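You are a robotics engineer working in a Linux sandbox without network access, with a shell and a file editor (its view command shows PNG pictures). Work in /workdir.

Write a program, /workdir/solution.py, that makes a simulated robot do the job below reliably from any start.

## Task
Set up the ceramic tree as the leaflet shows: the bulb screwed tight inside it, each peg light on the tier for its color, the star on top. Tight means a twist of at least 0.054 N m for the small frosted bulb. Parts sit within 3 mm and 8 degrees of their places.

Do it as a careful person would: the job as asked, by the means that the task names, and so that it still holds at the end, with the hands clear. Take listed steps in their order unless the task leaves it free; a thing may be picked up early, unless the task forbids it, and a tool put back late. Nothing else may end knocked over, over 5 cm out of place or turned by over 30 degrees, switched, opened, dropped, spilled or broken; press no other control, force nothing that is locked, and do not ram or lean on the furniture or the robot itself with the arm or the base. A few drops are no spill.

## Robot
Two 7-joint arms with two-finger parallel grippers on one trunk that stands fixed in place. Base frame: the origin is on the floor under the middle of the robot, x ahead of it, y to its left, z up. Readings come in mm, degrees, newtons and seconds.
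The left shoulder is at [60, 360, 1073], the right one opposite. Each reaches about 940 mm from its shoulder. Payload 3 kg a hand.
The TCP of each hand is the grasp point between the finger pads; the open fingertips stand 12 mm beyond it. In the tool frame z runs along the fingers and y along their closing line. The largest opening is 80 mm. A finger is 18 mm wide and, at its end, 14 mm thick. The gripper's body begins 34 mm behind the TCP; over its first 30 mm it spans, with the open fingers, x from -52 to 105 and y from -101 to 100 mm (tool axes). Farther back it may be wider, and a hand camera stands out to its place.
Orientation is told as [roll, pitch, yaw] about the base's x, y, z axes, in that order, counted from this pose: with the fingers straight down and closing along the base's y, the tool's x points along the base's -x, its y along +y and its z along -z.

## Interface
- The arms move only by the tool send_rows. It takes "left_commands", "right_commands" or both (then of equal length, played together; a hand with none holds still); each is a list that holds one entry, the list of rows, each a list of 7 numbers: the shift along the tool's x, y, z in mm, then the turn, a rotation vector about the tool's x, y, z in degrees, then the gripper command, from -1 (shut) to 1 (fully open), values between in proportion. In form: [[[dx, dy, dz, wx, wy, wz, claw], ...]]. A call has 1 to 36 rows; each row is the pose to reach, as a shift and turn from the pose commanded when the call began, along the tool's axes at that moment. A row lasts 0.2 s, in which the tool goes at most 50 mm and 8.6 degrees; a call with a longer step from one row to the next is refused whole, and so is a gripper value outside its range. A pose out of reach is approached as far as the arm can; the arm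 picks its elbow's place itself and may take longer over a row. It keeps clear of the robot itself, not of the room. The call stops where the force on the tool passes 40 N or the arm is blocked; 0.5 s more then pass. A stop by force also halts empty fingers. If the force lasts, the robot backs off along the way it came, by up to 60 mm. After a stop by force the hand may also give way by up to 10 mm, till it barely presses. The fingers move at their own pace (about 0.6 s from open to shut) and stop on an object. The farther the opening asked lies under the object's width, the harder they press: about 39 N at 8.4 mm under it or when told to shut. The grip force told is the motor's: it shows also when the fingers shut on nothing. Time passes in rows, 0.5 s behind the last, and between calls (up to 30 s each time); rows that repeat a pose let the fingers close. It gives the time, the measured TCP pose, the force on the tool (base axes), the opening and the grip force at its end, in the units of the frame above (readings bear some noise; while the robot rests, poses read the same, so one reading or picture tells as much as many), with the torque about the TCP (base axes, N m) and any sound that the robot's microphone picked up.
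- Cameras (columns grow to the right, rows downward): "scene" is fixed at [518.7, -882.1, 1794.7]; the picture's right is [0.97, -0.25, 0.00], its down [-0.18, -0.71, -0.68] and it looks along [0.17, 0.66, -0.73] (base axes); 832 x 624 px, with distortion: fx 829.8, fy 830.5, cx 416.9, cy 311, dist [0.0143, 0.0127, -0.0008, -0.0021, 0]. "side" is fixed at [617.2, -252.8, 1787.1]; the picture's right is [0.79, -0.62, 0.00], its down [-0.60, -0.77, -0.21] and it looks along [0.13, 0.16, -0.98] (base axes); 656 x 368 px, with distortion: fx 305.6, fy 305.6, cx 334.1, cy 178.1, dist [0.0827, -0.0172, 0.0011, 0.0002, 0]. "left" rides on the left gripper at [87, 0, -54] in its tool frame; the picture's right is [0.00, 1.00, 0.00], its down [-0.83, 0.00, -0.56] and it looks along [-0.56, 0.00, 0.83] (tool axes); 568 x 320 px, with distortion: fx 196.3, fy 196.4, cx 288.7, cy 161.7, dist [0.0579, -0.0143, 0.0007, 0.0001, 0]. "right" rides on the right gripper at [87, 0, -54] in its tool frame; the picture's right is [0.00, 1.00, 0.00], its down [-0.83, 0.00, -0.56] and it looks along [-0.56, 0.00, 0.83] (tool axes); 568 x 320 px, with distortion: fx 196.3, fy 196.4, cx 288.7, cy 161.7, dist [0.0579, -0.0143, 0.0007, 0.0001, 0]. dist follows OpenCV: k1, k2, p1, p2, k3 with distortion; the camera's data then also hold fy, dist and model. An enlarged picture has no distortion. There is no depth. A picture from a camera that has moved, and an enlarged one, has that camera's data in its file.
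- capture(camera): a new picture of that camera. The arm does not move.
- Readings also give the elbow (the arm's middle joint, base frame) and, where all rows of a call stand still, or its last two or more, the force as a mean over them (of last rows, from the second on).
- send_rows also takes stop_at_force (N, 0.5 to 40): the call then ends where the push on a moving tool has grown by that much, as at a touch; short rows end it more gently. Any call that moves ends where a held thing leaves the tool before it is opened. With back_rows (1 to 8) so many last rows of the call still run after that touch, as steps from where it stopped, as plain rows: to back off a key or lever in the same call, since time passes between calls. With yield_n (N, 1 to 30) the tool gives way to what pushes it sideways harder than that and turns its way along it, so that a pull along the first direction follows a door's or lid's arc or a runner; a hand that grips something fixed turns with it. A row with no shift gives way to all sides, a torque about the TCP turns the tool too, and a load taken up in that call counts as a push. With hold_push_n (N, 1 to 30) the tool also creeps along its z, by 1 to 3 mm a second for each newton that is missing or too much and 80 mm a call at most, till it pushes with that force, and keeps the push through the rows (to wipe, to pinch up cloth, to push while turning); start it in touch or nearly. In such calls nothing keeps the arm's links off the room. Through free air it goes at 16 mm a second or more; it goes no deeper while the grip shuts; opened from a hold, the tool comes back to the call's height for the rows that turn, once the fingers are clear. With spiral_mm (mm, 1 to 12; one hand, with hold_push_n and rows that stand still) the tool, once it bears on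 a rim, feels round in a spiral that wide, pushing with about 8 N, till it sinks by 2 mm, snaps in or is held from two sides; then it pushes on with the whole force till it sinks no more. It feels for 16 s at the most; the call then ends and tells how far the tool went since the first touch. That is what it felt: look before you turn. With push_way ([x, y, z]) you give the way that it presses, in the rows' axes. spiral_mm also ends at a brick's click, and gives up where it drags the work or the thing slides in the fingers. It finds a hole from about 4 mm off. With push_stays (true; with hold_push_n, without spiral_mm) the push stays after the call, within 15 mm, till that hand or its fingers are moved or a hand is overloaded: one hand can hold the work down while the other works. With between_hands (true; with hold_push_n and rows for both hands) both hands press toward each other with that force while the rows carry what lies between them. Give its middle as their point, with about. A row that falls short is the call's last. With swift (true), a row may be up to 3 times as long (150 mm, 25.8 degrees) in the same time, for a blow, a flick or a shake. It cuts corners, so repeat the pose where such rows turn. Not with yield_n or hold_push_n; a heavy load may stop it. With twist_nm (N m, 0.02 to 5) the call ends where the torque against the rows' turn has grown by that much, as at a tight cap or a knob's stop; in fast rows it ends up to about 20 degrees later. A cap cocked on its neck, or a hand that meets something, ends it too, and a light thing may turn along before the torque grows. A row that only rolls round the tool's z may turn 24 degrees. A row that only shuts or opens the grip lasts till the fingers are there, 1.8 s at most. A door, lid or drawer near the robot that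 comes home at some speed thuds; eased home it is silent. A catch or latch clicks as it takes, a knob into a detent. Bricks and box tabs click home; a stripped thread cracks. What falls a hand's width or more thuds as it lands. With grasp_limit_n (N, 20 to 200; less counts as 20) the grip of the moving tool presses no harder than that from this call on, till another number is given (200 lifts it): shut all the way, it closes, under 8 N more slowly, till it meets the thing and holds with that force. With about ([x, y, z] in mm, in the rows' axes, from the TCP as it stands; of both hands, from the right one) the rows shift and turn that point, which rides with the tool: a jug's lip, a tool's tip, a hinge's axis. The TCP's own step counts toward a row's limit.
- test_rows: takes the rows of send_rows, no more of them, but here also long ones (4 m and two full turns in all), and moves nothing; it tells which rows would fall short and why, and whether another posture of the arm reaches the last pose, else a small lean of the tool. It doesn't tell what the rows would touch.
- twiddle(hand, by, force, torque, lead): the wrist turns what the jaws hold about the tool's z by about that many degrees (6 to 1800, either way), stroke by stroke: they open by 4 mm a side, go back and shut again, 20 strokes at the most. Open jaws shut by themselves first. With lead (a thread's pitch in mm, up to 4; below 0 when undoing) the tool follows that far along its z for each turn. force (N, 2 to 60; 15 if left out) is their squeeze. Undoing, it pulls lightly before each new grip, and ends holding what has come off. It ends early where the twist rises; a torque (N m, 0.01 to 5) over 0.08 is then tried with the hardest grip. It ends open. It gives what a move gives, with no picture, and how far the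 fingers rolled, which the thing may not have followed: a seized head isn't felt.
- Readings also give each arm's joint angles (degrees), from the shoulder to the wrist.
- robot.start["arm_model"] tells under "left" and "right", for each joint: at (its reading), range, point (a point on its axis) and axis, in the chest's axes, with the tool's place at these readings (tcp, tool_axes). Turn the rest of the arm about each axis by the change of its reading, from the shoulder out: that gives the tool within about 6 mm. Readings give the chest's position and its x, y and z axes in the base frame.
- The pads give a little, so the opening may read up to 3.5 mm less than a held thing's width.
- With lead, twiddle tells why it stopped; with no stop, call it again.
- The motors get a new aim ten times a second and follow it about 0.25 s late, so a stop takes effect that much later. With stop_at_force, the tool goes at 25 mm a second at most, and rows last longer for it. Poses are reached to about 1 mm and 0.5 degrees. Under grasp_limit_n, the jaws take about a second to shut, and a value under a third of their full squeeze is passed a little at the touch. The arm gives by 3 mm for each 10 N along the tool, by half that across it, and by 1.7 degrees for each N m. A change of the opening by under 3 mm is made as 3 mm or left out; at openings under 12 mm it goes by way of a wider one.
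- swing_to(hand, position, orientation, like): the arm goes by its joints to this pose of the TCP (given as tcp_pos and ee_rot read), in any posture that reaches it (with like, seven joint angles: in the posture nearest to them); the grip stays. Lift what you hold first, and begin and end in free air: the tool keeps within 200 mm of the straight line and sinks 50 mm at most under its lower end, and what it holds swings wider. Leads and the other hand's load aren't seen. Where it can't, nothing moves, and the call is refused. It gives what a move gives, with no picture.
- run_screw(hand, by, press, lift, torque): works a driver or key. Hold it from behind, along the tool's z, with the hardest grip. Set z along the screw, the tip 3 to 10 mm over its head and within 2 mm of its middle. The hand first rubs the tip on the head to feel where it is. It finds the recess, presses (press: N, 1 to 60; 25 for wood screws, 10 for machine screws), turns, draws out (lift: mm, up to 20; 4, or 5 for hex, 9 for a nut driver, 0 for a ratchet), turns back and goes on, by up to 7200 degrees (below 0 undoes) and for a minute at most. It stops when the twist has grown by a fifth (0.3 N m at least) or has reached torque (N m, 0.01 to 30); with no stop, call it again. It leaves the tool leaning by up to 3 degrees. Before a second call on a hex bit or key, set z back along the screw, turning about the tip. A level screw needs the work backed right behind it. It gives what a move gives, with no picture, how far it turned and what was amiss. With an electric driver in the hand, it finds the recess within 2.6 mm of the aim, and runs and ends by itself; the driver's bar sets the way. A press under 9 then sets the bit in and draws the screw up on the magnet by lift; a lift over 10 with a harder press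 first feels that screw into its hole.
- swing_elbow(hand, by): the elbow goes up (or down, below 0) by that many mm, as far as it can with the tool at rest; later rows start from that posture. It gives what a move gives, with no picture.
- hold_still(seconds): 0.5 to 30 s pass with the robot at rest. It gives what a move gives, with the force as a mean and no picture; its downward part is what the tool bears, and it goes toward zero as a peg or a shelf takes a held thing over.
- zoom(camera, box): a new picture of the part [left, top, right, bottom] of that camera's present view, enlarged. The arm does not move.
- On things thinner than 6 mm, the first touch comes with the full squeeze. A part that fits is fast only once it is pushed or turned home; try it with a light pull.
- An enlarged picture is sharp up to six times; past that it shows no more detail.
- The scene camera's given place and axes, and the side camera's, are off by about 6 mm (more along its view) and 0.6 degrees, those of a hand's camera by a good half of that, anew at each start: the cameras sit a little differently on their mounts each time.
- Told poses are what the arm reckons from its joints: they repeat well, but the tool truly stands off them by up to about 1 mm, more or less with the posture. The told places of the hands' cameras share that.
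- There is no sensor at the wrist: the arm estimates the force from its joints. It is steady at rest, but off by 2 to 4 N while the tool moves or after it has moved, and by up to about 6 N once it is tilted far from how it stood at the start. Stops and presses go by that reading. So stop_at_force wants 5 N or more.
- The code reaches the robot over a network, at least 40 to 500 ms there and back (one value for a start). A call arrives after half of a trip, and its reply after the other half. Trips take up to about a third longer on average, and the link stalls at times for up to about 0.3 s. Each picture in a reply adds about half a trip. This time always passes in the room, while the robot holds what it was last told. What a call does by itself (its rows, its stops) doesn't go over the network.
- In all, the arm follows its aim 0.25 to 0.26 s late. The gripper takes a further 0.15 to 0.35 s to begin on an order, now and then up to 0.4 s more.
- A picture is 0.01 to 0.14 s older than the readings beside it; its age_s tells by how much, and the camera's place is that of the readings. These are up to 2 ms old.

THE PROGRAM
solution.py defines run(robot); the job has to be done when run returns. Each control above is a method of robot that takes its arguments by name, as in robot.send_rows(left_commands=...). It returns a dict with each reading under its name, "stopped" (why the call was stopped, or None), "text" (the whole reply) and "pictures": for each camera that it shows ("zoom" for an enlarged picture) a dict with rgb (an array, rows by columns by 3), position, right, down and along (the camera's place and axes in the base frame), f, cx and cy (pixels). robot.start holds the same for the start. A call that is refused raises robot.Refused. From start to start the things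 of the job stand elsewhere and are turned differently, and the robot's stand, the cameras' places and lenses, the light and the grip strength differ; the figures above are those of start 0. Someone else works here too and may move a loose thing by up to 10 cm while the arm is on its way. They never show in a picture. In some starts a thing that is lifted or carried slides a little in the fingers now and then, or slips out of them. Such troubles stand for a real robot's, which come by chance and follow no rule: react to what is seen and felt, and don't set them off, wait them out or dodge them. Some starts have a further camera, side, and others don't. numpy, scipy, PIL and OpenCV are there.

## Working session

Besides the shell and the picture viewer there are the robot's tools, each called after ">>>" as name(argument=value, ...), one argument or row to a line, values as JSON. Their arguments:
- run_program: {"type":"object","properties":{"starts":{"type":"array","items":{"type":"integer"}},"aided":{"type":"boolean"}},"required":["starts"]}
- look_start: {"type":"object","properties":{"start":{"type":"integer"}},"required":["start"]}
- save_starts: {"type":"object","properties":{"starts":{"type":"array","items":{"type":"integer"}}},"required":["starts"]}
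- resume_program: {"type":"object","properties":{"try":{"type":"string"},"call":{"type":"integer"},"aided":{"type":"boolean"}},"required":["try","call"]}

Start 0 reads:
clock: 0.0
left_tcp_pos: [656.4, 238.5, 1007.4]
left_ee_rot: [0.0, 0.0, 0.0]
left_contact_force: [0.0, 0.0, 0.0]
left_ft_torque: [0.0, 0.0, 0.0]
left_width: 80.0
left_gripper_force: 0.2
left_joint angles: [7.0, 13.9, 4.8, 110.0, -1.4, 56.1, 12.5]
left_elbow: [214.0, 333.9, 1359.9]
right_tcp_pos: [482.0, -294.8, 1080.3]
right_ee_rot: [0.0, 0.0, 0.0]
right_contact_force: [0.0, 0.0, 0.0]
right_ft_torque: [0.0, 0.0, 0.0]
right_width: 80.0
right_gripper_force: 0.1
right_joint angles: [3.9, -21.4, 4.5, 139.7, 1.9, 61.7, 7.2]
right_elbow: [21.2, -355.9, 1397.2]
chest position: [-0.1, -0.1, 1072.9]
chest axes: [[1.0, 0.0, 0.0], [0.0, 1.0, 0.0], [0.0, 0.0, 1.0]]
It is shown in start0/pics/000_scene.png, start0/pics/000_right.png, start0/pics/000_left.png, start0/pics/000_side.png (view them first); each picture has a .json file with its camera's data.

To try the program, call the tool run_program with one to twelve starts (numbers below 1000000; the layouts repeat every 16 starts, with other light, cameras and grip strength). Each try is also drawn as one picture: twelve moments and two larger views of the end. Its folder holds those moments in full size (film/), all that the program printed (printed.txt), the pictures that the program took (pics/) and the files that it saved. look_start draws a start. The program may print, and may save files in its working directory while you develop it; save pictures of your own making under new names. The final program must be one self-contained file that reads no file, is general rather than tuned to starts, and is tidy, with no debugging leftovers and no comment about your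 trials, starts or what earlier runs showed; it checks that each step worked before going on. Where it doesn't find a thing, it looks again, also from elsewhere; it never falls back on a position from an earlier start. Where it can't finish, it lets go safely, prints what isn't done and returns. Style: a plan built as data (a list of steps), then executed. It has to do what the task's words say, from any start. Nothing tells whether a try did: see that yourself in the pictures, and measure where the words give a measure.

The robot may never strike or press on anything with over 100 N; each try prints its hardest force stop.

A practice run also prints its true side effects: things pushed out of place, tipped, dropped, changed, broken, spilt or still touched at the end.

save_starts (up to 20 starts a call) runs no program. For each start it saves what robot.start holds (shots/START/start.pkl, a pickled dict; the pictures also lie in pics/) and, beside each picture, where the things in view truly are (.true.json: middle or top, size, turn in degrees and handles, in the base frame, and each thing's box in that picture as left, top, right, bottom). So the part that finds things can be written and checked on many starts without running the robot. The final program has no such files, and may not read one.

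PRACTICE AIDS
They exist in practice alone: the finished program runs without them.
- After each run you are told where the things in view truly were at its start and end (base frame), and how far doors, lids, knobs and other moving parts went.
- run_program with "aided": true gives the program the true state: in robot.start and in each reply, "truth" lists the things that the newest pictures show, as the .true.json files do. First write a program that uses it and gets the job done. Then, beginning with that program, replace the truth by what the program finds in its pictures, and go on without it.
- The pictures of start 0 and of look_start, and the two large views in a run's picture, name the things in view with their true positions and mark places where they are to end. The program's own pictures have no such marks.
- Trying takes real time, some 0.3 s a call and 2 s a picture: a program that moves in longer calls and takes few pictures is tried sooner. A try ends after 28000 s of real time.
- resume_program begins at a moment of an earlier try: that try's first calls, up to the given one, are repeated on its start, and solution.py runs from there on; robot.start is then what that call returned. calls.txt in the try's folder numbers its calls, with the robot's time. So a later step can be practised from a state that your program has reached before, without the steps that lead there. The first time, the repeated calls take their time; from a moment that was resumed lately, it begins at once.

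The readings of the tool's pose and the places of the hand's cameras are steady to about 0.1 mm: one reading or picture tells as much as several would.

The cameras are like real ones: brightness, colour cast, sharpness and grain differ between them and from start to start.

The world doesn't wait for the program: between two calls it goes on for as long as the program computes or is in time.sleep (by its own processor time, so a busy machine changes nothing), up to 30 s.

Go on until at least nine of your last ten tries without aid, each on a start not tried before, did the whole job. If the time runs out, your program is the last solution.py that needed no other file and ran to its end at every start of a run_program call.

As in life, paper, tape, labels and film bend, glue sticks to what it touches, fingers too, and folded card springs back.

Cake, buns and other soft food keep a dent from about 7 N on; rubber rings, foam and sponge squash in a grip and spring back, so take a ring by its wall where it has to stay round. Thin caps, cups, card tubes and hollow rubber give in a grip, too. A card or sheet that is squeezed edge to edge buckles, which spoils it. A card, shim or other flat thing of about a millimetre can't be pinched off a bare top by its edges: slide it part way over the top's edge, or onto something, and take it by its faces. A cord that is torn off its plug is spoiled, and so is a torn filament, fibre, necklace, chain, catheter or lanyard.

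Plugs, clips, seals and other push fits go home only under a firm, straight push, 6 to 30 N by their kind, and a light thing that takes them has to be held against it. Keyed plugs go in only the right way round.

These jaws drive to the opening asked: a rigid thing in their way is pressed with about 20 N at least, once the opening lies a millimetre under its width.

```bash
cd /workdir; ls -laR . | head -100; cat start0/pics/*.json
```

```text
.:
total 16
drwxr-xr-x  4 agent agent 4096 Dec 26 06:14 .
drwxr-xr-x 22 root  root  4096 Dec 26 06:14 ..
drwxr-xr-x  2 agent agent 4096 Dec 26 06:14 pics
drwxr-xr-x  3 agent agent 4096 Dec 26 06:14 start0

./pics:
total 8
drwxr-xr-x 2 agent agent 4096 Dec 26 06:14 .
drwxr-xr-x 4 agent agent 4096 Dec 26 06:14 ..

./start0:
total 12
drwxr-xr-x 3 agent agent 4096 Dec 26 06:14 .
drwxr-xr-x 4 agent agent 4096 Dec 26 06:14 ..
drwxr-xr-x 2 agent agent 4096 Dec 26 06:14 pics

./start0/pics:
total 1764
drwxr-xr-x 2 agent agent   4096 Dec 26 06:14 .
drwxr-xr-x 3 agent agent   4096 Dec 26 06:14 ..
-rw-r--r-- 1 agent agent    272 Jan  1  1970 000_left.json
-rw-r--r-- 1 agent agent 237910 Jan  1  1970 000_left.png
-rw-r--r-- 1 agent agent    269 Jan  1  1970 000_right.json
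-rw-r--r-- 1 agent agent 322254 Jan  1  1970 000_right.png
-rw-r--r-- 1 agent agent    276 Jan  1  1970 000_scene.json
-rw-r--r-- 1 agent agent 794395 Jan  1  1970 000_scene.png
-rw-r--r-- 1 agent agent    274 Jan  1  1970 000_side.json
-rw-r--r-- 1 agent agent 418984 Jan  1  1970 000_side.png
{"position": [569.4, 240.0, 1061.3], "right": [-0.0012, 1.0, -0.0004], "down": [0.8266, 0.0012, 0.5629], "along": [0.5629, 0.0003, -0.8266], "f": 196.3, "cx": 288.7, "cy": 161.7, "fy": 196.4, "dist": [0.0579, -0.0143, 0.0007, 0.0001, 0], "model": "radial", "age_s": 0.044}{"position": [395.5, -294.8, 1135.0], "right": [-0.0012, 1.0, -0.0009], "down": [0.827, 0.0015, 0.5623], "along": [0.5623, -0.0, -0.827], "f": 196.3, "cx": 288.7, "cy": 161.7, "fy": 196.4, "dist": [0.0579, -0.0143, 0.0007, 0.0001, 0], "model": "radial", "age_s": 0.021}{"position": [518.7, -882.1, 1794.7], "right": [0.9688, -0.2478, 0.0], "down": [-0.1819, -0.7109, -0.6793], "along": [0.1684, 0.6581, -0.7338], "f": 829.8, "cx": 416.9, "cy": 311.0, "fy": 830.5, "dist": [0.0143, 0.0127, -0.0008, -0.0021, 0], "model": "radial", "age_s": 0.047}{"position": [617.2, -252.8, 1787.1], "right": [0.788, -0.6156, 0.0], "down": [-0.6025, -0.7712, -0.2057], "along": [0.1266, 0.1621, -0.9786], "f": 305.6, "cx": 334.1, "cy": 178.1, "fy": 305.6, "dist": [0.0827, -0.0172, 0.0011, 0.0002, 0], "model": "radial", "age_s": 0.054}
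```

View /workdir/start0/pics/000_scene.png

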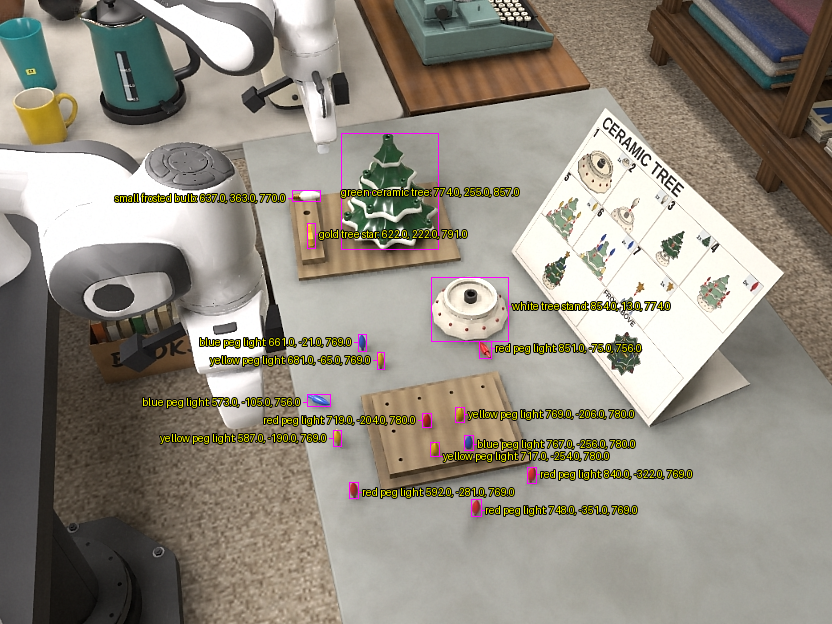

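View /workdir/start0/pics/000_right.png

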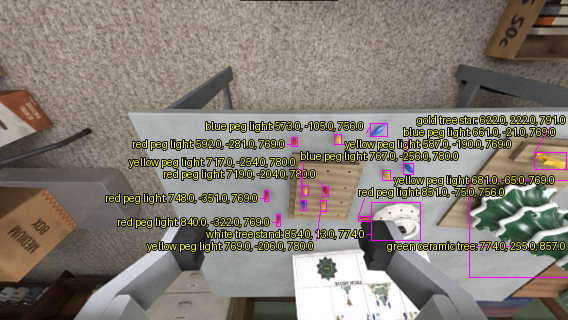

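View /workdir/start0/pics/000_left.png

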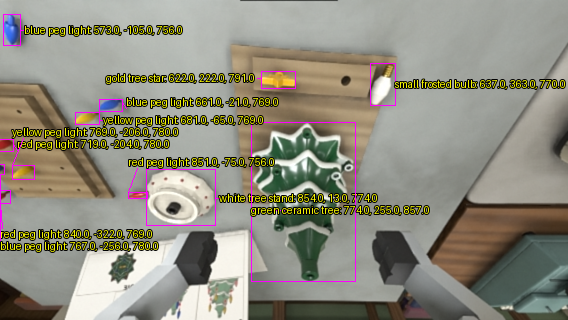

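View /workdir/start0/pics/000_side.png

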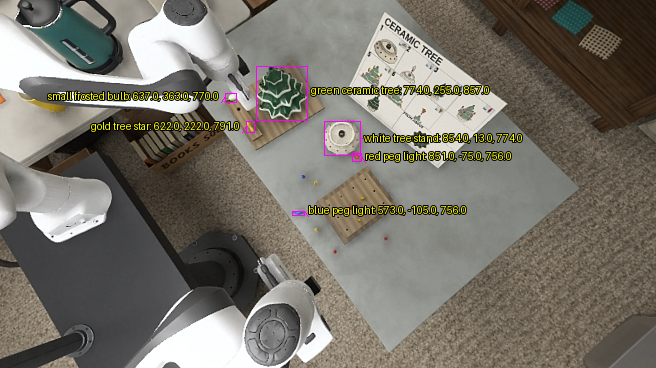

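>>> save_starts(
  starts=[0,1,2,3,4,5,6,7,8,9,10,11,12,13,14,15],
)

```text
shots/0: start.pkl, pics/000_scene.true.json, pics/000_right.true.json, pics/000_left.true.json, pics/000_side.true.json
shots/1: start.pkl, pics/000_scene.true.json, pics/000_right.true.json, pics/000_left.true.json, pics/000_side.true.json
shots/2: start.pkl, pics/000_scene.true.json, pics/000_right.true.json, pics/000_left.true.json, pics/000_side.true.json
shots/3: start.pkl, pics/000_scene.true.json, pics/000_right.true.json, pics/000_left.true.json, pics/000_side.true.json
shots/4: start.pkl, pics/000_scene.true.json, pics/000_right.true.json, pics/000_left.true.json, pics/000_side.true.json
shots/5: start.pkl, pics/000_scene.true.json, pics/000_right.true.json, pics/000_left.true.json, pics/000_side.true.json
shots/6: start.pkl, pics/000_scene.true.json, pics/000_right.true.json, pics/000_left.true.json, pics/000_side.true.json
shots/7: start.pkl, pics/000_scene.true.json, pics/000_right.true.json, pics/000_left.true.json, pics/000_side.true.json
shots/8: start.pkl, pics/000_scene.true.json, pics/000_right.true.json, pics/000_left.true.json, pics/000_side.true.json
shots/9: start.pkl, pics/000_scene.true.json, pics/000_right.true.json, pics/000_left.true.json, pics/000_side.true.json
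shots/10: start.pkl, pics/000_scene.true.json, pics/000_right.true.json, pics/000_left.true.json, pics/000_side.true.json
shots/11: start.pkl, pics/000_scene.true.json, pics/000_right.true.json, pics/000_left.true.json, pics/000_side.true.json
shots/12: start.pkl, pics/000_scene.true.json, pics/000_right.true.json, pics/000_left.true.json, pics/000_side.true.json
shots/13: start.pkl, pics/000_scene.true.json, pics/000_right.true.json, pics/000_left.true.json, pics/000_side.true.json
shots/14: start.pkl, pics/000_scene.true.json, pics/000_right.true.json, pics/000_left.true.json, pics/000_side.true.json
shots/15: start.pkl, pics/000_scene.true.json, pics/000_right.true.json, pics/000_left.true.json, pics/000_side.true.json
```

```bash
cd /workdir; ls -R shots | head -40; nproc; free -g; python3 -c "import cv2,scipy,numpy,PIL,sys;print(cv2.__version__,scipy.__version__,numpy.__version__,PIL.__version__,sys.version)"; pip list 2>/dev/null
```

```text
shots:
0
1
10
11
12
13
14
15
2
3
4
5
6
7
8
9

shots/0:
pics
start.pkl

shots/0/pics:
000_left.json
000_left.png
000_left.true.json
000_right.json
000_right.png
000_right.true.json
000_scene.json
000_scene.png
000_scene.true.json
000_side.json
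000_side.png
000_side.true.json

shots/1:
pics
start.pkl

2
               total        used        free      shared  buff/cache   available
Mem:               3           0           3           0           0           3
Swap:              0           0           0
4.12.0 1.16.1 2.3.5 12.3.0 3.13.15 (main, Aug  5 2026, 12:25:43) [GCC 15.3.0]
```

```bash
cd /workdir; cat shots/0/pics/000_scene.true.json; echo; python3 -c "
import pickle
s=pickle.load(open('shots/0/start.pkl','rb'))
for k,v in s.items():
    if k=='pictures':
        for c,p in v.items(): print(c,{a:(b if a!='rgb' else b.shape) for a,b in p.items()})
    else: print(k,':',v)
"
```

```text
{"time_s": 0.0, "things": [{"name": "white tree stand", "centre": [854.0, 13.0, 774.0], "size": [132.0, 132.0, 48.0], "yaw": 37.0, "tilt": 0, "foot_top_z": [750.0, 798.0], "box": [431, 277, 508, 341]}, {"name": "green ceramic tree", "centre": [774.0, 255.0, 857.0], "size": [172.0, 166.0, 197.0], "yaw": -95.0, "tilt": 0, "foot_top_z": [759.0, 956.0], "box": [341, 133, 438, 249]}, {"name": "red peg light", "centre": [592.0, -281.0, 769.0], "size": [12.0, 12.0, 39.0], "yaw": 43.0, "tilt": 0, "foot_top_z": [750.0, 789.0], "box": [349, 482, 358, 498]}, {"name": "red peg light", "centre": [748.0, -351.0, 769.0], "size": [12.0, 12.0, 39.0], "yaw": -145.0, "tilt": 0, "foot_top_z": [750.0, 789.0], "box": [471, 499, 481, 516]}, {"name": "red peg light", "centre": [851.0, -75.0, 756.0], "size": [12.0, 12.0, 39.0], "yaw": -147.0, "tilt": 95, "foot_top_z": [746.0, 765.0], "box": [479, 341, 491, 358]}, {"name": "red peg light", "centre": [719.0, -204.0, 780.0], "size": [12.0, 12.0, 39.0], "yaw": 178.0, "tilt": 0, "foot_top_z": [761.0, 800.0], "box": [422, 413, 431, 427]}, {"name": "red peg light", "centre": [840.0, -322.0, 769.0], "size":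 [12.0, 12.0, 39.0], "yaw": 21.0, "tilt": 0, "foot_top_z": [750.0, 789.0], "box": [527, 467, 536, 483]}, {"name": "yellow peg light", "centre": [587.0, -190.0, 769.0], "size": [12.0, 12.0, 39.0], "yaw": 150.0, "tilt": 0, "foot_top_z": [750.0, 789.0], "box": [333, 430, 341, 446]}, {"name": "yellow peg light", "centre": [769.0, -206.0, 780.0], "size": [12.0, 12.0, 39.0], "yaw": 178.0, "tilt": 0, "foot_top_z": [761.0, 800.0], "box": [455, 407, 464, 422]}, {"name": "yellow peg light", "centre": [681.0, -65.0, 769.0], "size": [12.0, 12.0, 39.0], "yaw": -172.0, "tilt": 0, "foot_top_z": [750.0, 789.0], "box": [377, 352, 384, 369]}, {"name": "yellow peg light", "centre": [717.0, -254.0, 780.0], "size": [12.0, 12.0, 39.0], "yaw": 178.0, "tilt": 0, "foot_top_z": [761.0, 800.0], "box": [430, 442, 439, 456]}, {"name": "blue peg light", "centre": [661.0, -21.0, 769.0], "size": [12.0, 12.0, 39.0], "yaw": 113.0, "tilt": 0, "foot_top_z": [750.0, 789.0], "box": [358, 334, 366, 351]}, {"name": "blue peg light", "centre": [573.0, -105.0, 756.0], "size": [12.0, 12.0, 39.0], "yaw": -122.0, "tilt": 93, "foot_top_z": [747.0, 765.0], "box": [307, 394, 330, 406]}, {"name": "blue peg light", "centre": [767.0, -256.0, 780.0], "size": [12.0, 12.0, 39.0], "yaw": 178.0, "tilt": 0, "foot_top_z": [761.0, 800.0], "box": [464, 435, 473, 450]}, {"name": "gold tree star", "centre": [622.0, 222.0, 791.0], "size": [42.0, 12.0, 59.0], "yaw": -95.0, "tilt": 0, "foot_top_z": [762.0, 821.0], "box": [307, 223, 315, 248]}, {"name": "small frosted bulb", "centre": [637.0, 363.0, 770.0], "size": [22.0, 22.0, 53.0], "yaw": 170.0, "tilt": 90, "foot_top_z": [759.0, 781.0], "box": [292, 190, 320, 201]}]}
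stopped : None
text : clock: 0.0
left_tcp_pos: [656.4, 238.5, 1007.4]
left_ee_rot: [0.0, 0.0, 0.0]
left_contact_force: [0.0, 0.0, 0.0]
left_ft_torque: [0.0, 0.0, 0.0]
left_width: 80.0
left_gripper_force: 0.2
left_joint angles: [7.0, 13.9, 4.8, 110.0, -1.4, 56.1, 12.5]
left_elbow: [214.0, 333.9, 1359.9]
right_tcp_pos: [482.0, -294.8, 1080.3]
right_ee_rot: [0.0, 0.0, 0.0]
right_contact_force: [0.0, 0.0, 0.0]
right_ft_torque: [0.0, 0.0, 0.0]
right_width: 80.0
right_gripper_force: 0.1
right_joint angles: [3.9, -21.4, 4.5, 139.7, 1.9, 61.7, 7.2]
right_elbow: [21.2, -355.9, 1397.2]
chest position: [-0.1, -0.1, 1072.9]
chest axes: [[1.0, 0.0, 0.0], [0.0, 1.0, 0.0], [0.0, 0.0, 1.0]]
clock : 0.0
left_tcp_pos : [656.4, 238.5, 1007.4]
left_ee_rot : [0.0, 0.0, 0.0]
left_contact_force : [0.0, 0.0, 0.0]
left_ft_torque : [0.0, 0.0, 0.0]
left_width : 80.0
left_gripper_force : 0.2
left_joint angles : [7.0, 13.9, 4.8, 110.0, -1.4, 56.1, 12.5]
left_elbow : [214.0, 333.9, 1359.9]
right_tcp_pos : [482.0, -294.8, 1080.3]
right_ee_rot : [0.0, 0.0, 0.0]
right_contact_force : [0.0, 0.0, 0.0]
right_ft_torque : [0.0, 0.0, 0.0]
right_width : 80.0
right_gripper_force : 0.1
right_joint angles : [3.9, -21.4, 4.5, 139.7, 1.9, 61.7, 7.2]
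right_elbow : [21.2, -355.9, 1397.2]
chest position : [-0.1, -0.1, 1072.9]
chest axes : [[1.0, 0.0, 0.0], [0.0, 1.0, 0.0], [0.0, 0.0, 1.0]]
scene {'position': array([ 518.7, -882.1, 1794.7]), 'right': array([ 0.9688, -0.2478,  0.    ]), 'down': array([-0.1819, -0.7109, -0.6793]), 'along': array([ 0.1684,  0.6581, -0.7338]), 'f': 829.8, 'cx': 416.9, 'cy': 311.0, 'fy': 830.5, 'dist': array([ 0.0143,  0.0127, -0.0008, -0.0021,  0.    ]), 'model': 'radial', 'age_s': 0.047, 'rgb': (624, 832, 3)}
right {'position': array([ 395.5, -294.8, 1135. ]), 'right': array([-1.2e-03,  1.0e+00, -9.0e-04]), 'down': array([0.827 , 0.0015, 0.5623]), 'along': array([ 0.5623, -0.    , -0.827 ]), 'f': 196.3, 'cx': 288.7, 'cy': 161.7, 'fy': 196.4, 'dist': array([ 0.0579, -0.0143,  0.0007,  0.0001,  0.    ]), 'model': 'radial', 'age_s': 0.021, 'rgb': (320, 568, 3)}
left {'position': array([ 569.4,  240. , 1061.3]), 'right': array([-1.2e-03,  1.0e+00, -4.0e-04]), 'down': array([0.8266, 0.0012, 0.5629]), 'along': array([ 5.629e-01,  3.000e-04, -8.266e-01]), 'f': 196.3, 'cx': 288.7, 'cy': 161.7, 'fy': 196.4, 'dist': array([ 0.0579, -0.0143,  0.0007,  0.0001,  0.    ]), 'model': 'radial', 'age_s': 0.044, 'rgb': (320, 568, 3)}
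side {'position': array([ 617.2, -252.8, 1787.1]), 'right': array([ 0.788 , -0.6156,  0.    ]), 'down': array([-0.6025, -0.7712, -0.2057]), 'along': array([ 0.1266,  0.1621, -0.9786]), 'f': 305.6, 'cx': 334.1, 'cy': 178.1, 'fy': 305.6, 'dist': array([ 0.0827, -0.0172,  0.0011,  0.0002,  0.    ]), 'model': 'radial', 'age_s': 0.054, 'rgb': (368, 656, 3)}
arm_model : {'left': {'at': [7.02, 13.93, 4.79, 110.01, -1.4, 56.1, 12.46], 'range': [[-164.0, 164.0], [-99.0, 99.0], [-164.0, 164.0], [6.0, 174.0], [-164.0, 164.0], [-33.0, 179.0], [-209.0, 119.0]], 'point': [[60.0, 360.0, 0.0], [60.0, 360.0, 0.0], [135.5, 350.7, 306.7], [213.9, 334.1, 286.9], [570.5, 257.4, 141.3], [570.5, 257.4, 141.3], [656.4, 238.5, 34.3]], 'axis': [[0.0, 0.0, -1.0], [0.1222, 0.9925, 0.0], [-0.239, 0.0294, -0.9706], [0.2023, 0.9791, -0.0201], [-0.8106, 0.1789, 0.5576], [0.2156, 0.9765, 0.0001], [-0.0002, -0.0001, 1.0]], 'slides': [False, False, False, False, False, False, False], 'tcp': [656.5, 238.5, -65.7], 'tool_axes': [[-1.0, -0.0001, -0.0002], [-0.0001, 1.0, 0.0001], [0.0002, 0.0001, -1.0]]}, 'right': {'at': [3.9, -21.38, 4.55, 139.67, 1.87, 61.68, 7.24], 'range': [[-164.0, 164.0], [-99.0, 99.0], [-164.0, 164.0], [6.0, 174.0], [-164.0, 164.0], [-33.0, 179.0], [-209.0, 119.0]], 'point': [[60.0, -360.0, 0.0], [60.0, -360.0, 0.0], [-54.9, -367.8, 294.2], [21.0, -356.1, 324.2], [394.8, -305.9, 214.5], [394.8, -305.9, 214.5], [482.0, -294.8, 107.5]], 'axis': [[0.0, 0.0, 1.0], [-0.068, 0.9977, 0.0], [-0.3637, -0.0248, 0.9312], [-0.1415, 0.9895, -0.0289], [0.8731, 0.111, -0.4747], [-0.1262, 0.992, -0.0001], [-0.0003, -0.0002, -1.0]], 'slides': [False, False, False, False, False, False, False], 'tcp': [482.0, -294.8, 7.5], 'tool_axes': [[-1.0, -0.0001, 0.0003], [-0.0001, 1.0, -0.0002], [-0.0003, -0.0002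, -1.0]]}}
```

```bash
cd /workdir; mkdir -p tmp; python3 -c "
from PIL import Image
for g in range(4):
    W=Image.new('RGB',(832*2,624*2))
    for i in range(4):
        W.paste(Image.open(f'shots/{g*4+i}/pics/000_scene.png'),((i%2)*832,(i//2)*624))
    W.save(f'tmp/scenes{g}.png')
"
```

```text
(no output)
```

View /workdir/tmp/scenes0.png

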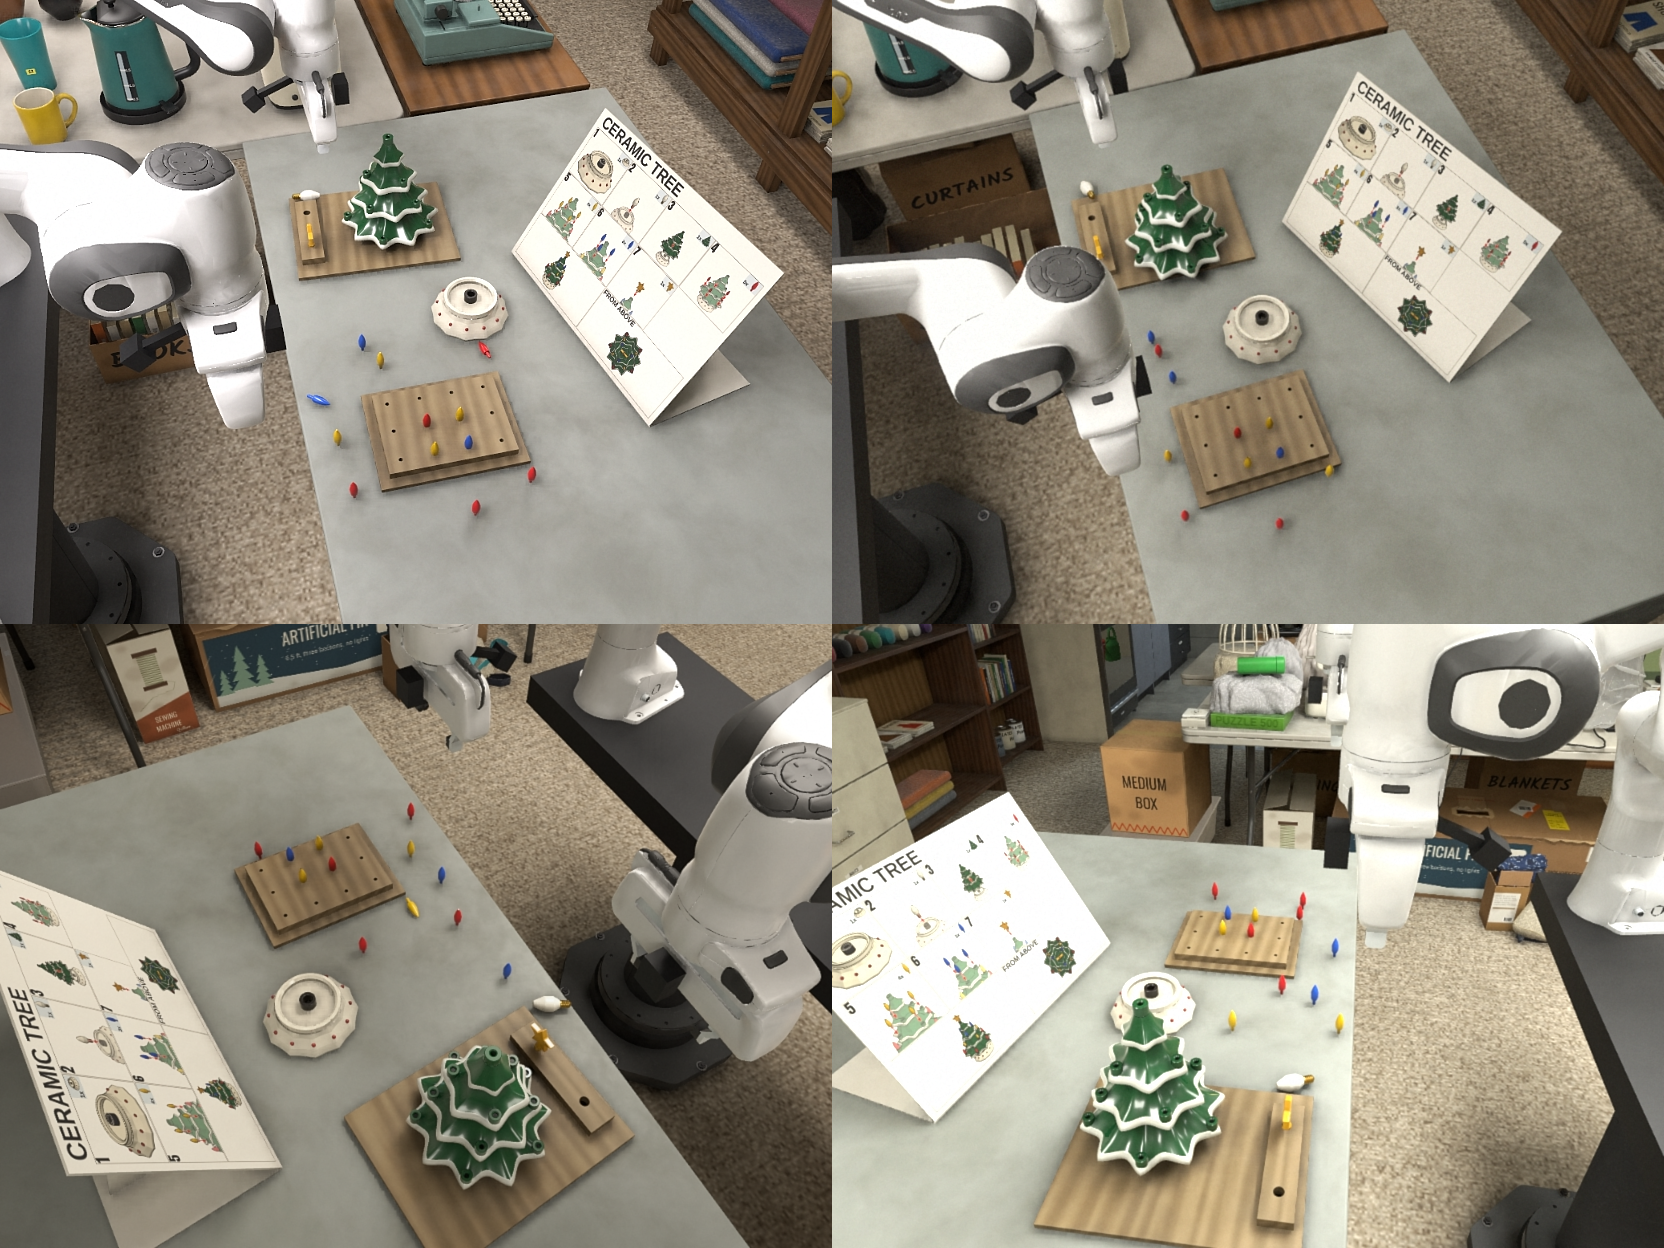

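View /workdir/tmp/scenes1.png

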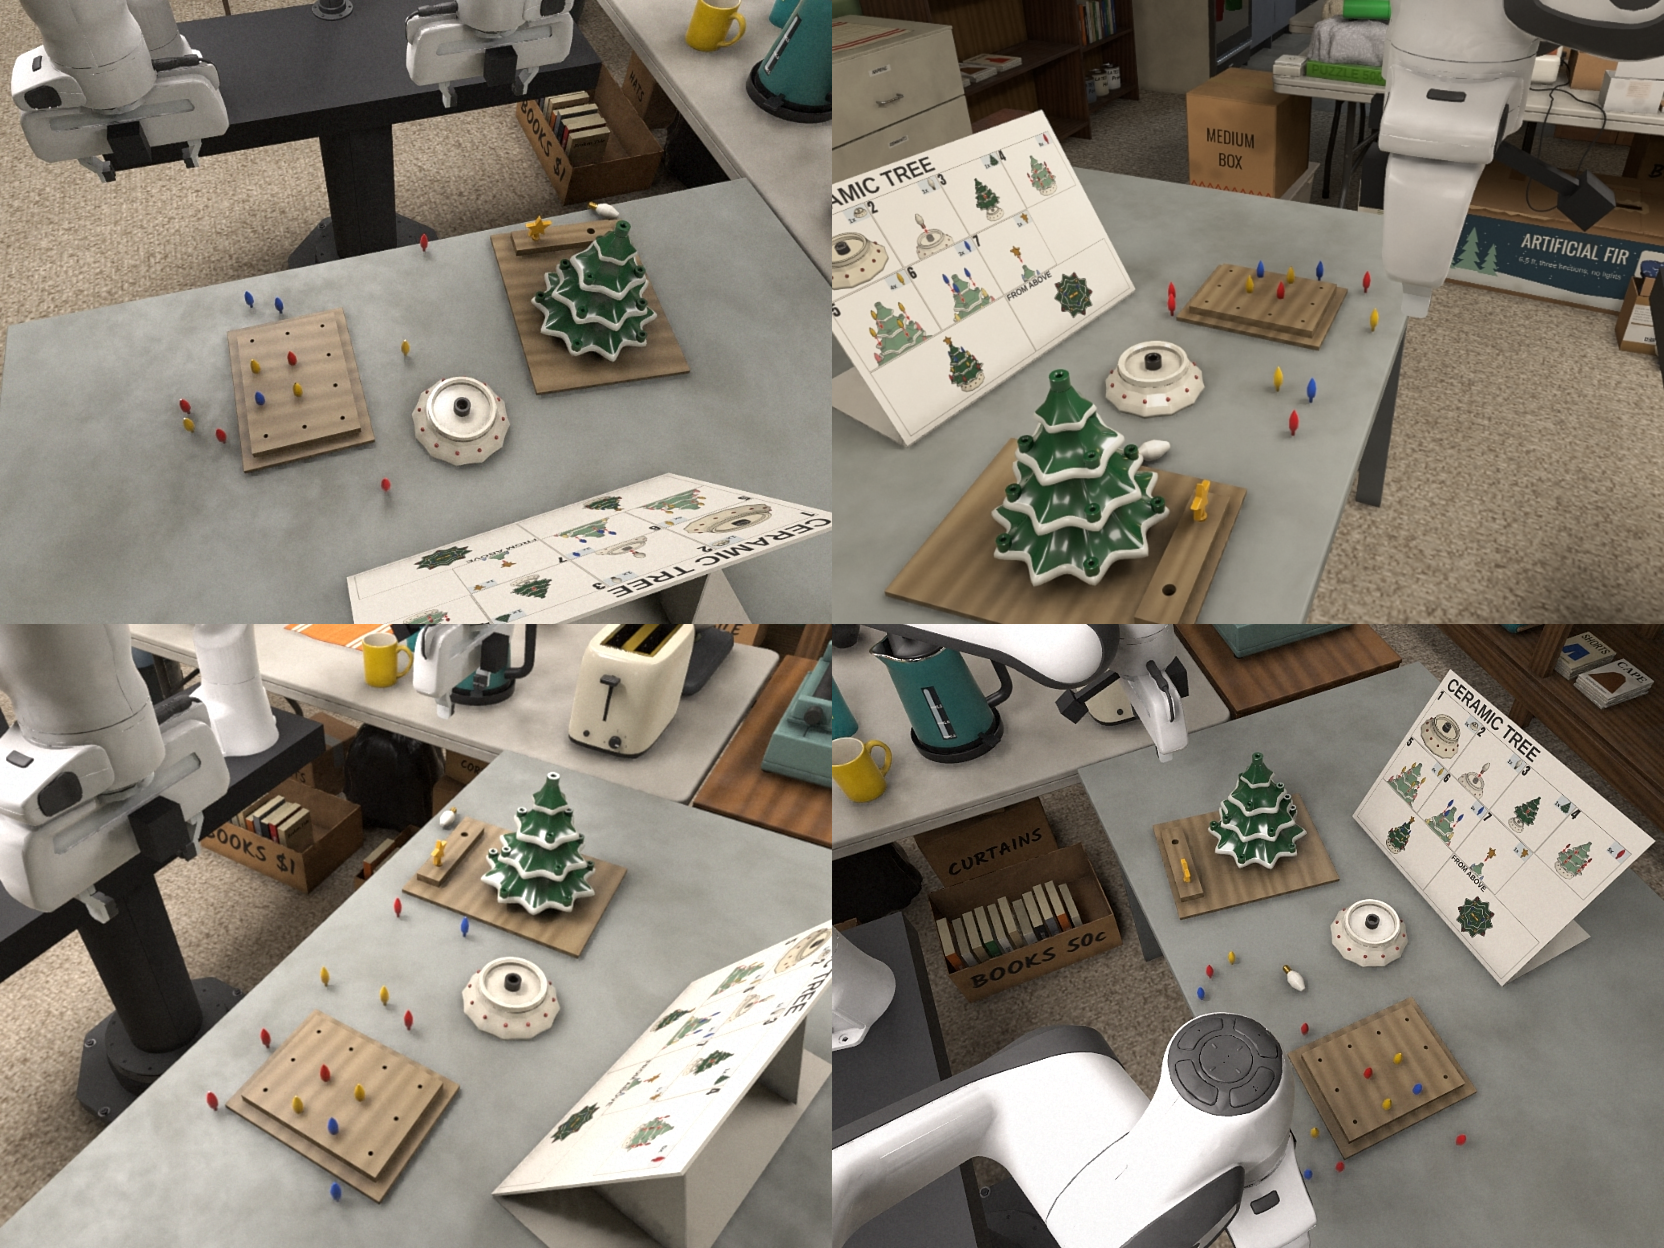

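```bash
cd /workdir; python3 -c "
import pickle,json,glob
for i in range(16):
    s=pickle.load(open(f'shots/{i}/start.pkl','rb'))
    print('==',i,s['left_tcp_pos'],s['right_tcp_pos'],s['chest position'],s['left_ee_rot'],s['right_ee_rot'],[(c,p['rgb'].shape[:2],p['f']) for c,p in s['pictures'].items()], s['pictures']['scene']['position'])
    T={}
    for f in glob.glob(f'shots/{i}/pics/*.true.json'):
        for t in json.load(open(f))['things']:
            T[(t['name'],tuple(t['centre']))]=t
    print('  ',' | '.join(f\"{t['name'].split()[0][:3]}{'' if 'peg' in t['name'] else t['name'].split()[-1]} {int(t['centre'][0])},{int(t['centre'][1])},{int(t['centre'][2])}\"+(f\" y{int(t['yaw'])}\" if ('peg' not in t['name'] or t['tilt']) else '')+(f\" t{t['tilt']}\" if t['tilt'] else '') for k,t in sorted(T.items())))
"
```

```text
== 0 [656.4, 238.5, 1007.4] [482.0, -294.8, 1080.3] [-0.1, -0.1, 1072.9] [0.0, 0.0, 0.0] [0.0, 0.0, 0.0] [('scene', (624, 832), 829.8), ('right', (320, 568), 196.3), ('left', (320, 568), 196.3), ('side', (368, 656), 305.6)] [ 518.7 -882.1 1794.7]
   blu 573,-105,756 y-122 t93 | blu 661,-21,769 | blu 767,-256,780 | golstar 622,222,791 y-95 | gretree 774,255,857 y-95 | red 592,-281,769 | red 719,-204,780 | red 748,-351,769 | red 840,-322,769 | red 851,-75,756 y-147 t95 | smabulb 637,363,770 y170 t90 | whistand 854,13,774 y37 | yel 587,-190,769 | yel 681,-65,769 | yel 717,-254,780 | yel 769,-206,780
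== 1 [648.2, 208.8, 1052.4] [560.9, -255.8, 1019.2] [-0.0, 0.2, 1073.2] [0.0, 0.0, -0.1] [0.1, 0.0, -0.1] [('scene', (624, 832), 829.8), ('right', (320, 568), 196.3), ('left', (320, 568), 196.3), ('side', (368, 656), 383.3)] [ 585.3 -744.  1912. ]
   blu 644,-8,769 | blu 658,-91,769 | blu 775,-270,780 | golstar 601,177,791 y-92 | gretree 735,166,857 y4 | red 571,-127,769 | red 617,-314,769 | red 649,-37,769 | red 725,-220,780 | red 741,-367,769 | smabulb 612,344,762 y52 t100 | whistand 822,-43,774 y-84 | yel 617,-218,769 | yel 725,-270,780 | yel 775,-220,780 | yel 836,-315,769
== 2 [564.8, 326.5, 998.0] [580.3, -145.7, 1011.1] [0.1, 0.1, 1072.9] [0.0, 0.0, 0.0] [0.0, 0.0, 0.0] [('scene', (624, 832), 685.9), ('right', (320, 568), 196.3), ('left', (320, 568), 196.3), ('side', (368, 656), 365.3)] [ 967.8  522.7 1595.7]
   blu 598,-82,769 | blu 600,117,769 | blu 797,-217,780 | golstar 627,239,791 y-84 | gretree 745,286,857 y-78 | red 577,-229,769 | red 616,2,769 | red 746,-168,780 | red 764,-17,769 | red 836,-261,769 | smabulb 569,188,761 y-118 t90 | whistand 873,47,774 y-17 | yel 616,-153,769 | yel 663,-55,756 y6 t93 | yel 747,-218,780 | yel 796,-167,780
== 3 [543.5, 260.1, 1083.8] [603.6, -317.7, 1078.6] [0.1, -0.1, 1073.0] [0.0, 0.1, 0.0] [0.0, 0.0, 0.0] [('scene', (624, 832), 641.7), ('right', (320, 568), 196.3), ('left', (320, 568), 196.3), ('side', (368, 656), 300.9)] [ 583.5  794.  1411.1]
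   blu 577,-110,769 | blu 603,21,769 | blu 775,-170,780 | golstar 619,281,791 y-89 | gretree 782,289,857 y-102 | red 645,-256,769 | red 647,-208,769 | red 656,4,769 | red 725,-120,780 | red 819,-268,769 | smabulb 616,197,761 y-66 t90 | whistand 848,74,774 y-133 | yel 562,82,769 | yel 719,99,769 | yel 725,-170,780 | yel 775,-120,780
== 4 [545.4, 95.2, 1027.3] [585.7, -324.8, 1036.2] [-0.1, 0.0, 1072.9] [0.0, -0.1, -0.1] [0.0, 0.0, 0.0] [('scene', (624, 832), 677.8), ('right', (320, 568), 196.3), ('left', (320, 568), 196.3), ('side', (368, 656), 332.6)] [1239.9 -174.7 1589.8]
   blu 599,-266,769 | blu 621,-225,769 | blu 775,-270,780 | golstar 597,183,791 y-96 | gretree 750,213,857 y-96 | red 559,12,769 | red 725,-220,780 | red 754,-368,769 | red 809,-326,769 | red 927,-136,769 | smabulb 559,317,761 y-135 t90 | whistand 859,-18,774 y38 | yel 725,-270,780 | yel 740,-64,769 | yel 775,-220,780 | yel 783,-365,769
== 5 [483.7, 307.3, 1097.1] [564.9, -136.3, 1003.0] [-0.1, -0.2, 1073.1] [0.0, 0.0, 0.0] [0.0, 0.0, 0.0] [('scene', (624, 832), 745.5), ('right', (320, 568), 196.3), ('left', (320, 568), 196.3), ('side', (368, 656), 454.2)] [ 446.9  807.1 1362.3]
   blu 620,76,769 | blu 692,-223,769 | blu 775,-170,780 | golstar 668,319,791 y-86 | gretree 781,361,857 y3 | red 614,-217,769 | red 623,143,769 | red 725,-120,780 | red 872,-47,769 | red 886,-77,769 | smabulb 769,240,761 y45 t90 | whistand 820,117,774 y165 | yel 580,-113,769 | yel 667,69,769 | yel 725,-170,780 | yel 775,-120,780
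== 6 [642.4, 229.4, 1044.2] [624.0, -290.8, 1091.7] [0.0, -0.0, 1073.0] [0.0, 0.0, 0.0] [0.0, 0.0, -0.1] [('scene', (624, 832), 708.5), ('right', (320, 568), 196.3), ('left', (320, 568), 196.3), ('side', (368, 656), 414.5)] [1085.  -566.2 1483.8]
   blu 735,93,769 | blu 775,-270,780 | blu 819,-324,769 | golstar 631,190,791 y-87 | gretree 778,242,857 y-87 | red 624,-212,769 | red 630,76,769 | red 632,-313,769 | red 725,-220,780 | red 759,-93,769 | smabulb 571,323,761 y-174 t90 | whistand 849,17,774 y-70 | yel 623,-91,769 | yel 710,-76,769 | yel 725,-270,780 | yel 775,-220,780
== 7 [610.7, 334.2, 1090.2] [478.7, -215.0, 1019.0] [-0.1, -0.3, 1073.0] [0.0, 0.0, 0.0] [0.0, 0.0, 0.0] [('scene', (624, 832), 649.5), ('right', (320, 568), 196.3), ('left', (320, 568), 196.3), ('side', (368, 656), 488.7)] [ 435.2 -358.  1666.4]
   blu 562,107,769 | blu 584,-203,769 | blu 775,-170,780 | golstar 627,320,791 y-99 | gretree 782,361,857 y-46 | red 590,137,769 | red 627,-213,769 | red 679,-16,769 | red 725,-120,780 | red 793,-253,769 | smabulb 707,73,761 y98 t90 | whistand 862,97,774 y-39 | yel 618,-159,769 | yel 632,145,769 | yel 725,-170,780 | yel 775,-120,780
== 8 [569.3, 155.7, 1101.6] [487.1, -242.8, 1025.8] [0.0, 0.1, 1073.2] [0.0, 0.0, -0.1] [0.0, 0.0, -0.1] [('scene', (624, 832), 829.8), ('right', (320, 568), 196.3), ('left', (320, 568), 196.3), ('side', (368, 656), 468.2)] [ 527.2 -873.8 1871. ]
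   blu 552,-117,769 | blu 651,22,769 | blu 780,-263,780 | golstar 622,181,791 y-96 | gretree 775,211,857 y-96 | red 614,-68,769 | red 640,-153,769 | red 726,-72,769 | red 730,-214,780 | red 768,-98,769 | smabulb 649,127,770 y15 t90 | whistand 856,-1,774 y4 | yel 580,-290,769 | yel 647,-306,769 | yel 730,-264,780 | yel 780,-213,780
== 9 [615.6, 128.5, 1055.3] [477.0, -252.7, 1017.5] [-0.2, -0.1, 1073.0] [0.0, 0.0, -0.1] [0.0, 0.0, 0.0] [('scene', (624, 832), 637.0), ('right', (320, 568), 196.3), ('left', (320, 568), 196.3), ('side', (368, 656), 409.7)] [ 778.6  696.  1409.6]
   blu 558,-156,769 | blu 760,-20,769 | blu 775,-370,780 | golstar 664,131,791 y-97 | gretree 781,161,857 y84 | red 610,-201,769 | red 623,-375,769 | red 725,-320,780 | red 746,-202,769 | red 758,-204,756 y-13 t87 | smabulb 685,346,761 y-108 t90 | whistand 865,-87,774 y-93 | yel 644,-118,769 | yel 682,-54,769 | yel 725,-370,780 | yel 775,-320,780
== 10 [500.0, 319.2, 1033.3] [532.7, -184.6, 1094.2] [0.1, -0.1, 1073.0] [0.0, 0.0, 0.0] [0.0, 0.0, -0.1] [('scene', (624, 832), 638.8), ('right', (320, 568), 196.3), ('left', (320, 568), 196.3), ('side', (368, 656), 375.4)] [1041.1  673.9 1607.5]
   blu 565,27,769 | blu 713,35,769 | blu 763,-165,780 | golstar 680,259,791 y-68 | gretree 758,373,857 y-69 | red 565,141,769 | red 584,-206,769 | red 607,-1,769 | red 619,33,769 | red 715,-113,780 | smabulb 590,360,762 y-164 t98 | whistand 842,88,774 y-177 | yel 622,-243,769 | yel 679,93,769 | yel 713,-163,780 | yel 765,-115,780
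== 11 [487.0, 236.5, 1044.9] [525.1, -270.6, 1059.7] [-0.0, -0.1, 1072.9] [0.0, 0.0, -0.1] [0.0, -0.1, -0.1] [('scene', (624, 832), 829.8), ('right', (320, 568), 196.3), ('left', (320, 568), 196.3), ('side', (368, 656), 466.3)] [ 560.2  769.1 1411.6]
   blu 763,-37,769 | blu 775,-220,780 | blu 804,-57,769 | golstar 628,233,791 y-84 | gretree 772,293,857 y-84 | red 570,55,769 | red 627,-258,769 | red 679,-61,769 | red 725,-170,780 | red 734,-13,769 | smabulb 703,96,761 y-50 t90 | whistand 858,59,774 y-91 | yel 718,-67,769 | yel 725,-220,780 | yel 775,-170,780 | yel 822,-287,769
== 12 [512.2, 286.2, 1000.3] [519.5, -194.3, 1007.0] [-0.0, 0.0, 1073.1] [0.1, 0.1, -0.2] [0.0, 0.0, 0.0] [('scene', (624, 832), 765.5), ('right', (320, 568), 196.3), ('left', (320, 568), 196.3), ('side', (368, 656), 369.2)] [ 662.8 -587.2 1455.6]
   blu 617,-78,769 | blu 676,-13,769 | blu 775,-220,780 | golstar 619,298,791 y-110 | gretree 751,293,857 y-112 | red 586,-156,769 | red 639,77,769 | red 656,-67,769 | red 675,101,769 | red 725,-170,780 | smabulb 593,427,761 y162 t90 | whistand 829,50,774 y-72 | yel 561,-126,769 | yel 669,28,769 | yel 725,-220,780 | yel 775,-170,780
== 13 [493.9, 279.9, 1048.5] [639.3, -275.7, 1079.5] [0.1, 0.0, 1073.0] [0.0, 0.1, -0.1] [0.0, 0.0, 0.0] [('scene', (624, 832), 675.4), ('right', (320, 568), 196.3), ('left', (320, 568), 196.3), ('side', (368, 656), 361.4)] [ 771.4 -596.8 1490.8]
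   blu 646,22,769 | blu 669,-38,769 | blu 786,-203,780 | golstar 608,278,791 y-93 | gretree 748,315,857 y-162 | red 608,-154,769 | red 650,144,769 | red 676,-299,769 | red 710,-23,769 | red 733,-158,780 | smabulb 703,171,761 y-174 t90 | whistand 856,62,774 y0 | yel 660,66,769 | yel 717,90,769 | yel 737,-207,780 | yel 783,-154,780
== 14 [510.8, 253.4, 1036.5] [641.8, -246.7, 1084.4] [-0.2, -0.2, 1073.1] [0.0, 0.0, 0.0] [0.0, 0.0, 0.0] [('scene', (624, 832), 825.2), ('right', (320, 568), 196.3), ('left', (320, 568), 196.3), ('side', (368, 656), 393.7)] [ 586.9  701.1 1430.6]
   blu 568,55,769 | blu 674,-48,769 | blu 775,-220,780 | golstar 600,223,791 y-91 | gretree 738,301,857 y11 | red 708,17,769 | red 716,-53,769 | red 725,-170,780 | red 758,115,769 | red 898,-121,769 | smabulb 592,97,761 y-114 t90 | whistand 854,28,774 y90 | yel 701,85,769 | yel 725,-220,780 | yel 775,-170,780 | yel 826,128,769
== 15 [557.0, 290.7, 1060.6] [554.1, -267.4, 1073.3] [0.1, -0.2, 1073.0] [0.0, 0.0, -0.1] [0.0, 0.0, 0.0] [('scene', (624, 832), 653.0), ('right', (320, 568), 196.3), ('left', (320, 568), 196.3), ('side', (368, 656), 407.8)] [1066.   473.9 1573.9]
   blu 651,-56,769 | blu 775,-270,780 | blu 776,-118,769 | golstar 621,193,791 y-83 | gretree 763,254,857 y-83 | red 579,75,769 | red 640,-78,756 y-152 t95 | red 672,-93,769 | red 725,-220,780 | red 740,49,769 | smabulb 567,237,761 y156 t90 | whistand 863,14,774 y144 | yel 679,-57,769 | yel 706,40,769 | yel 725,-270,780 | yel 775,-220,780
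```

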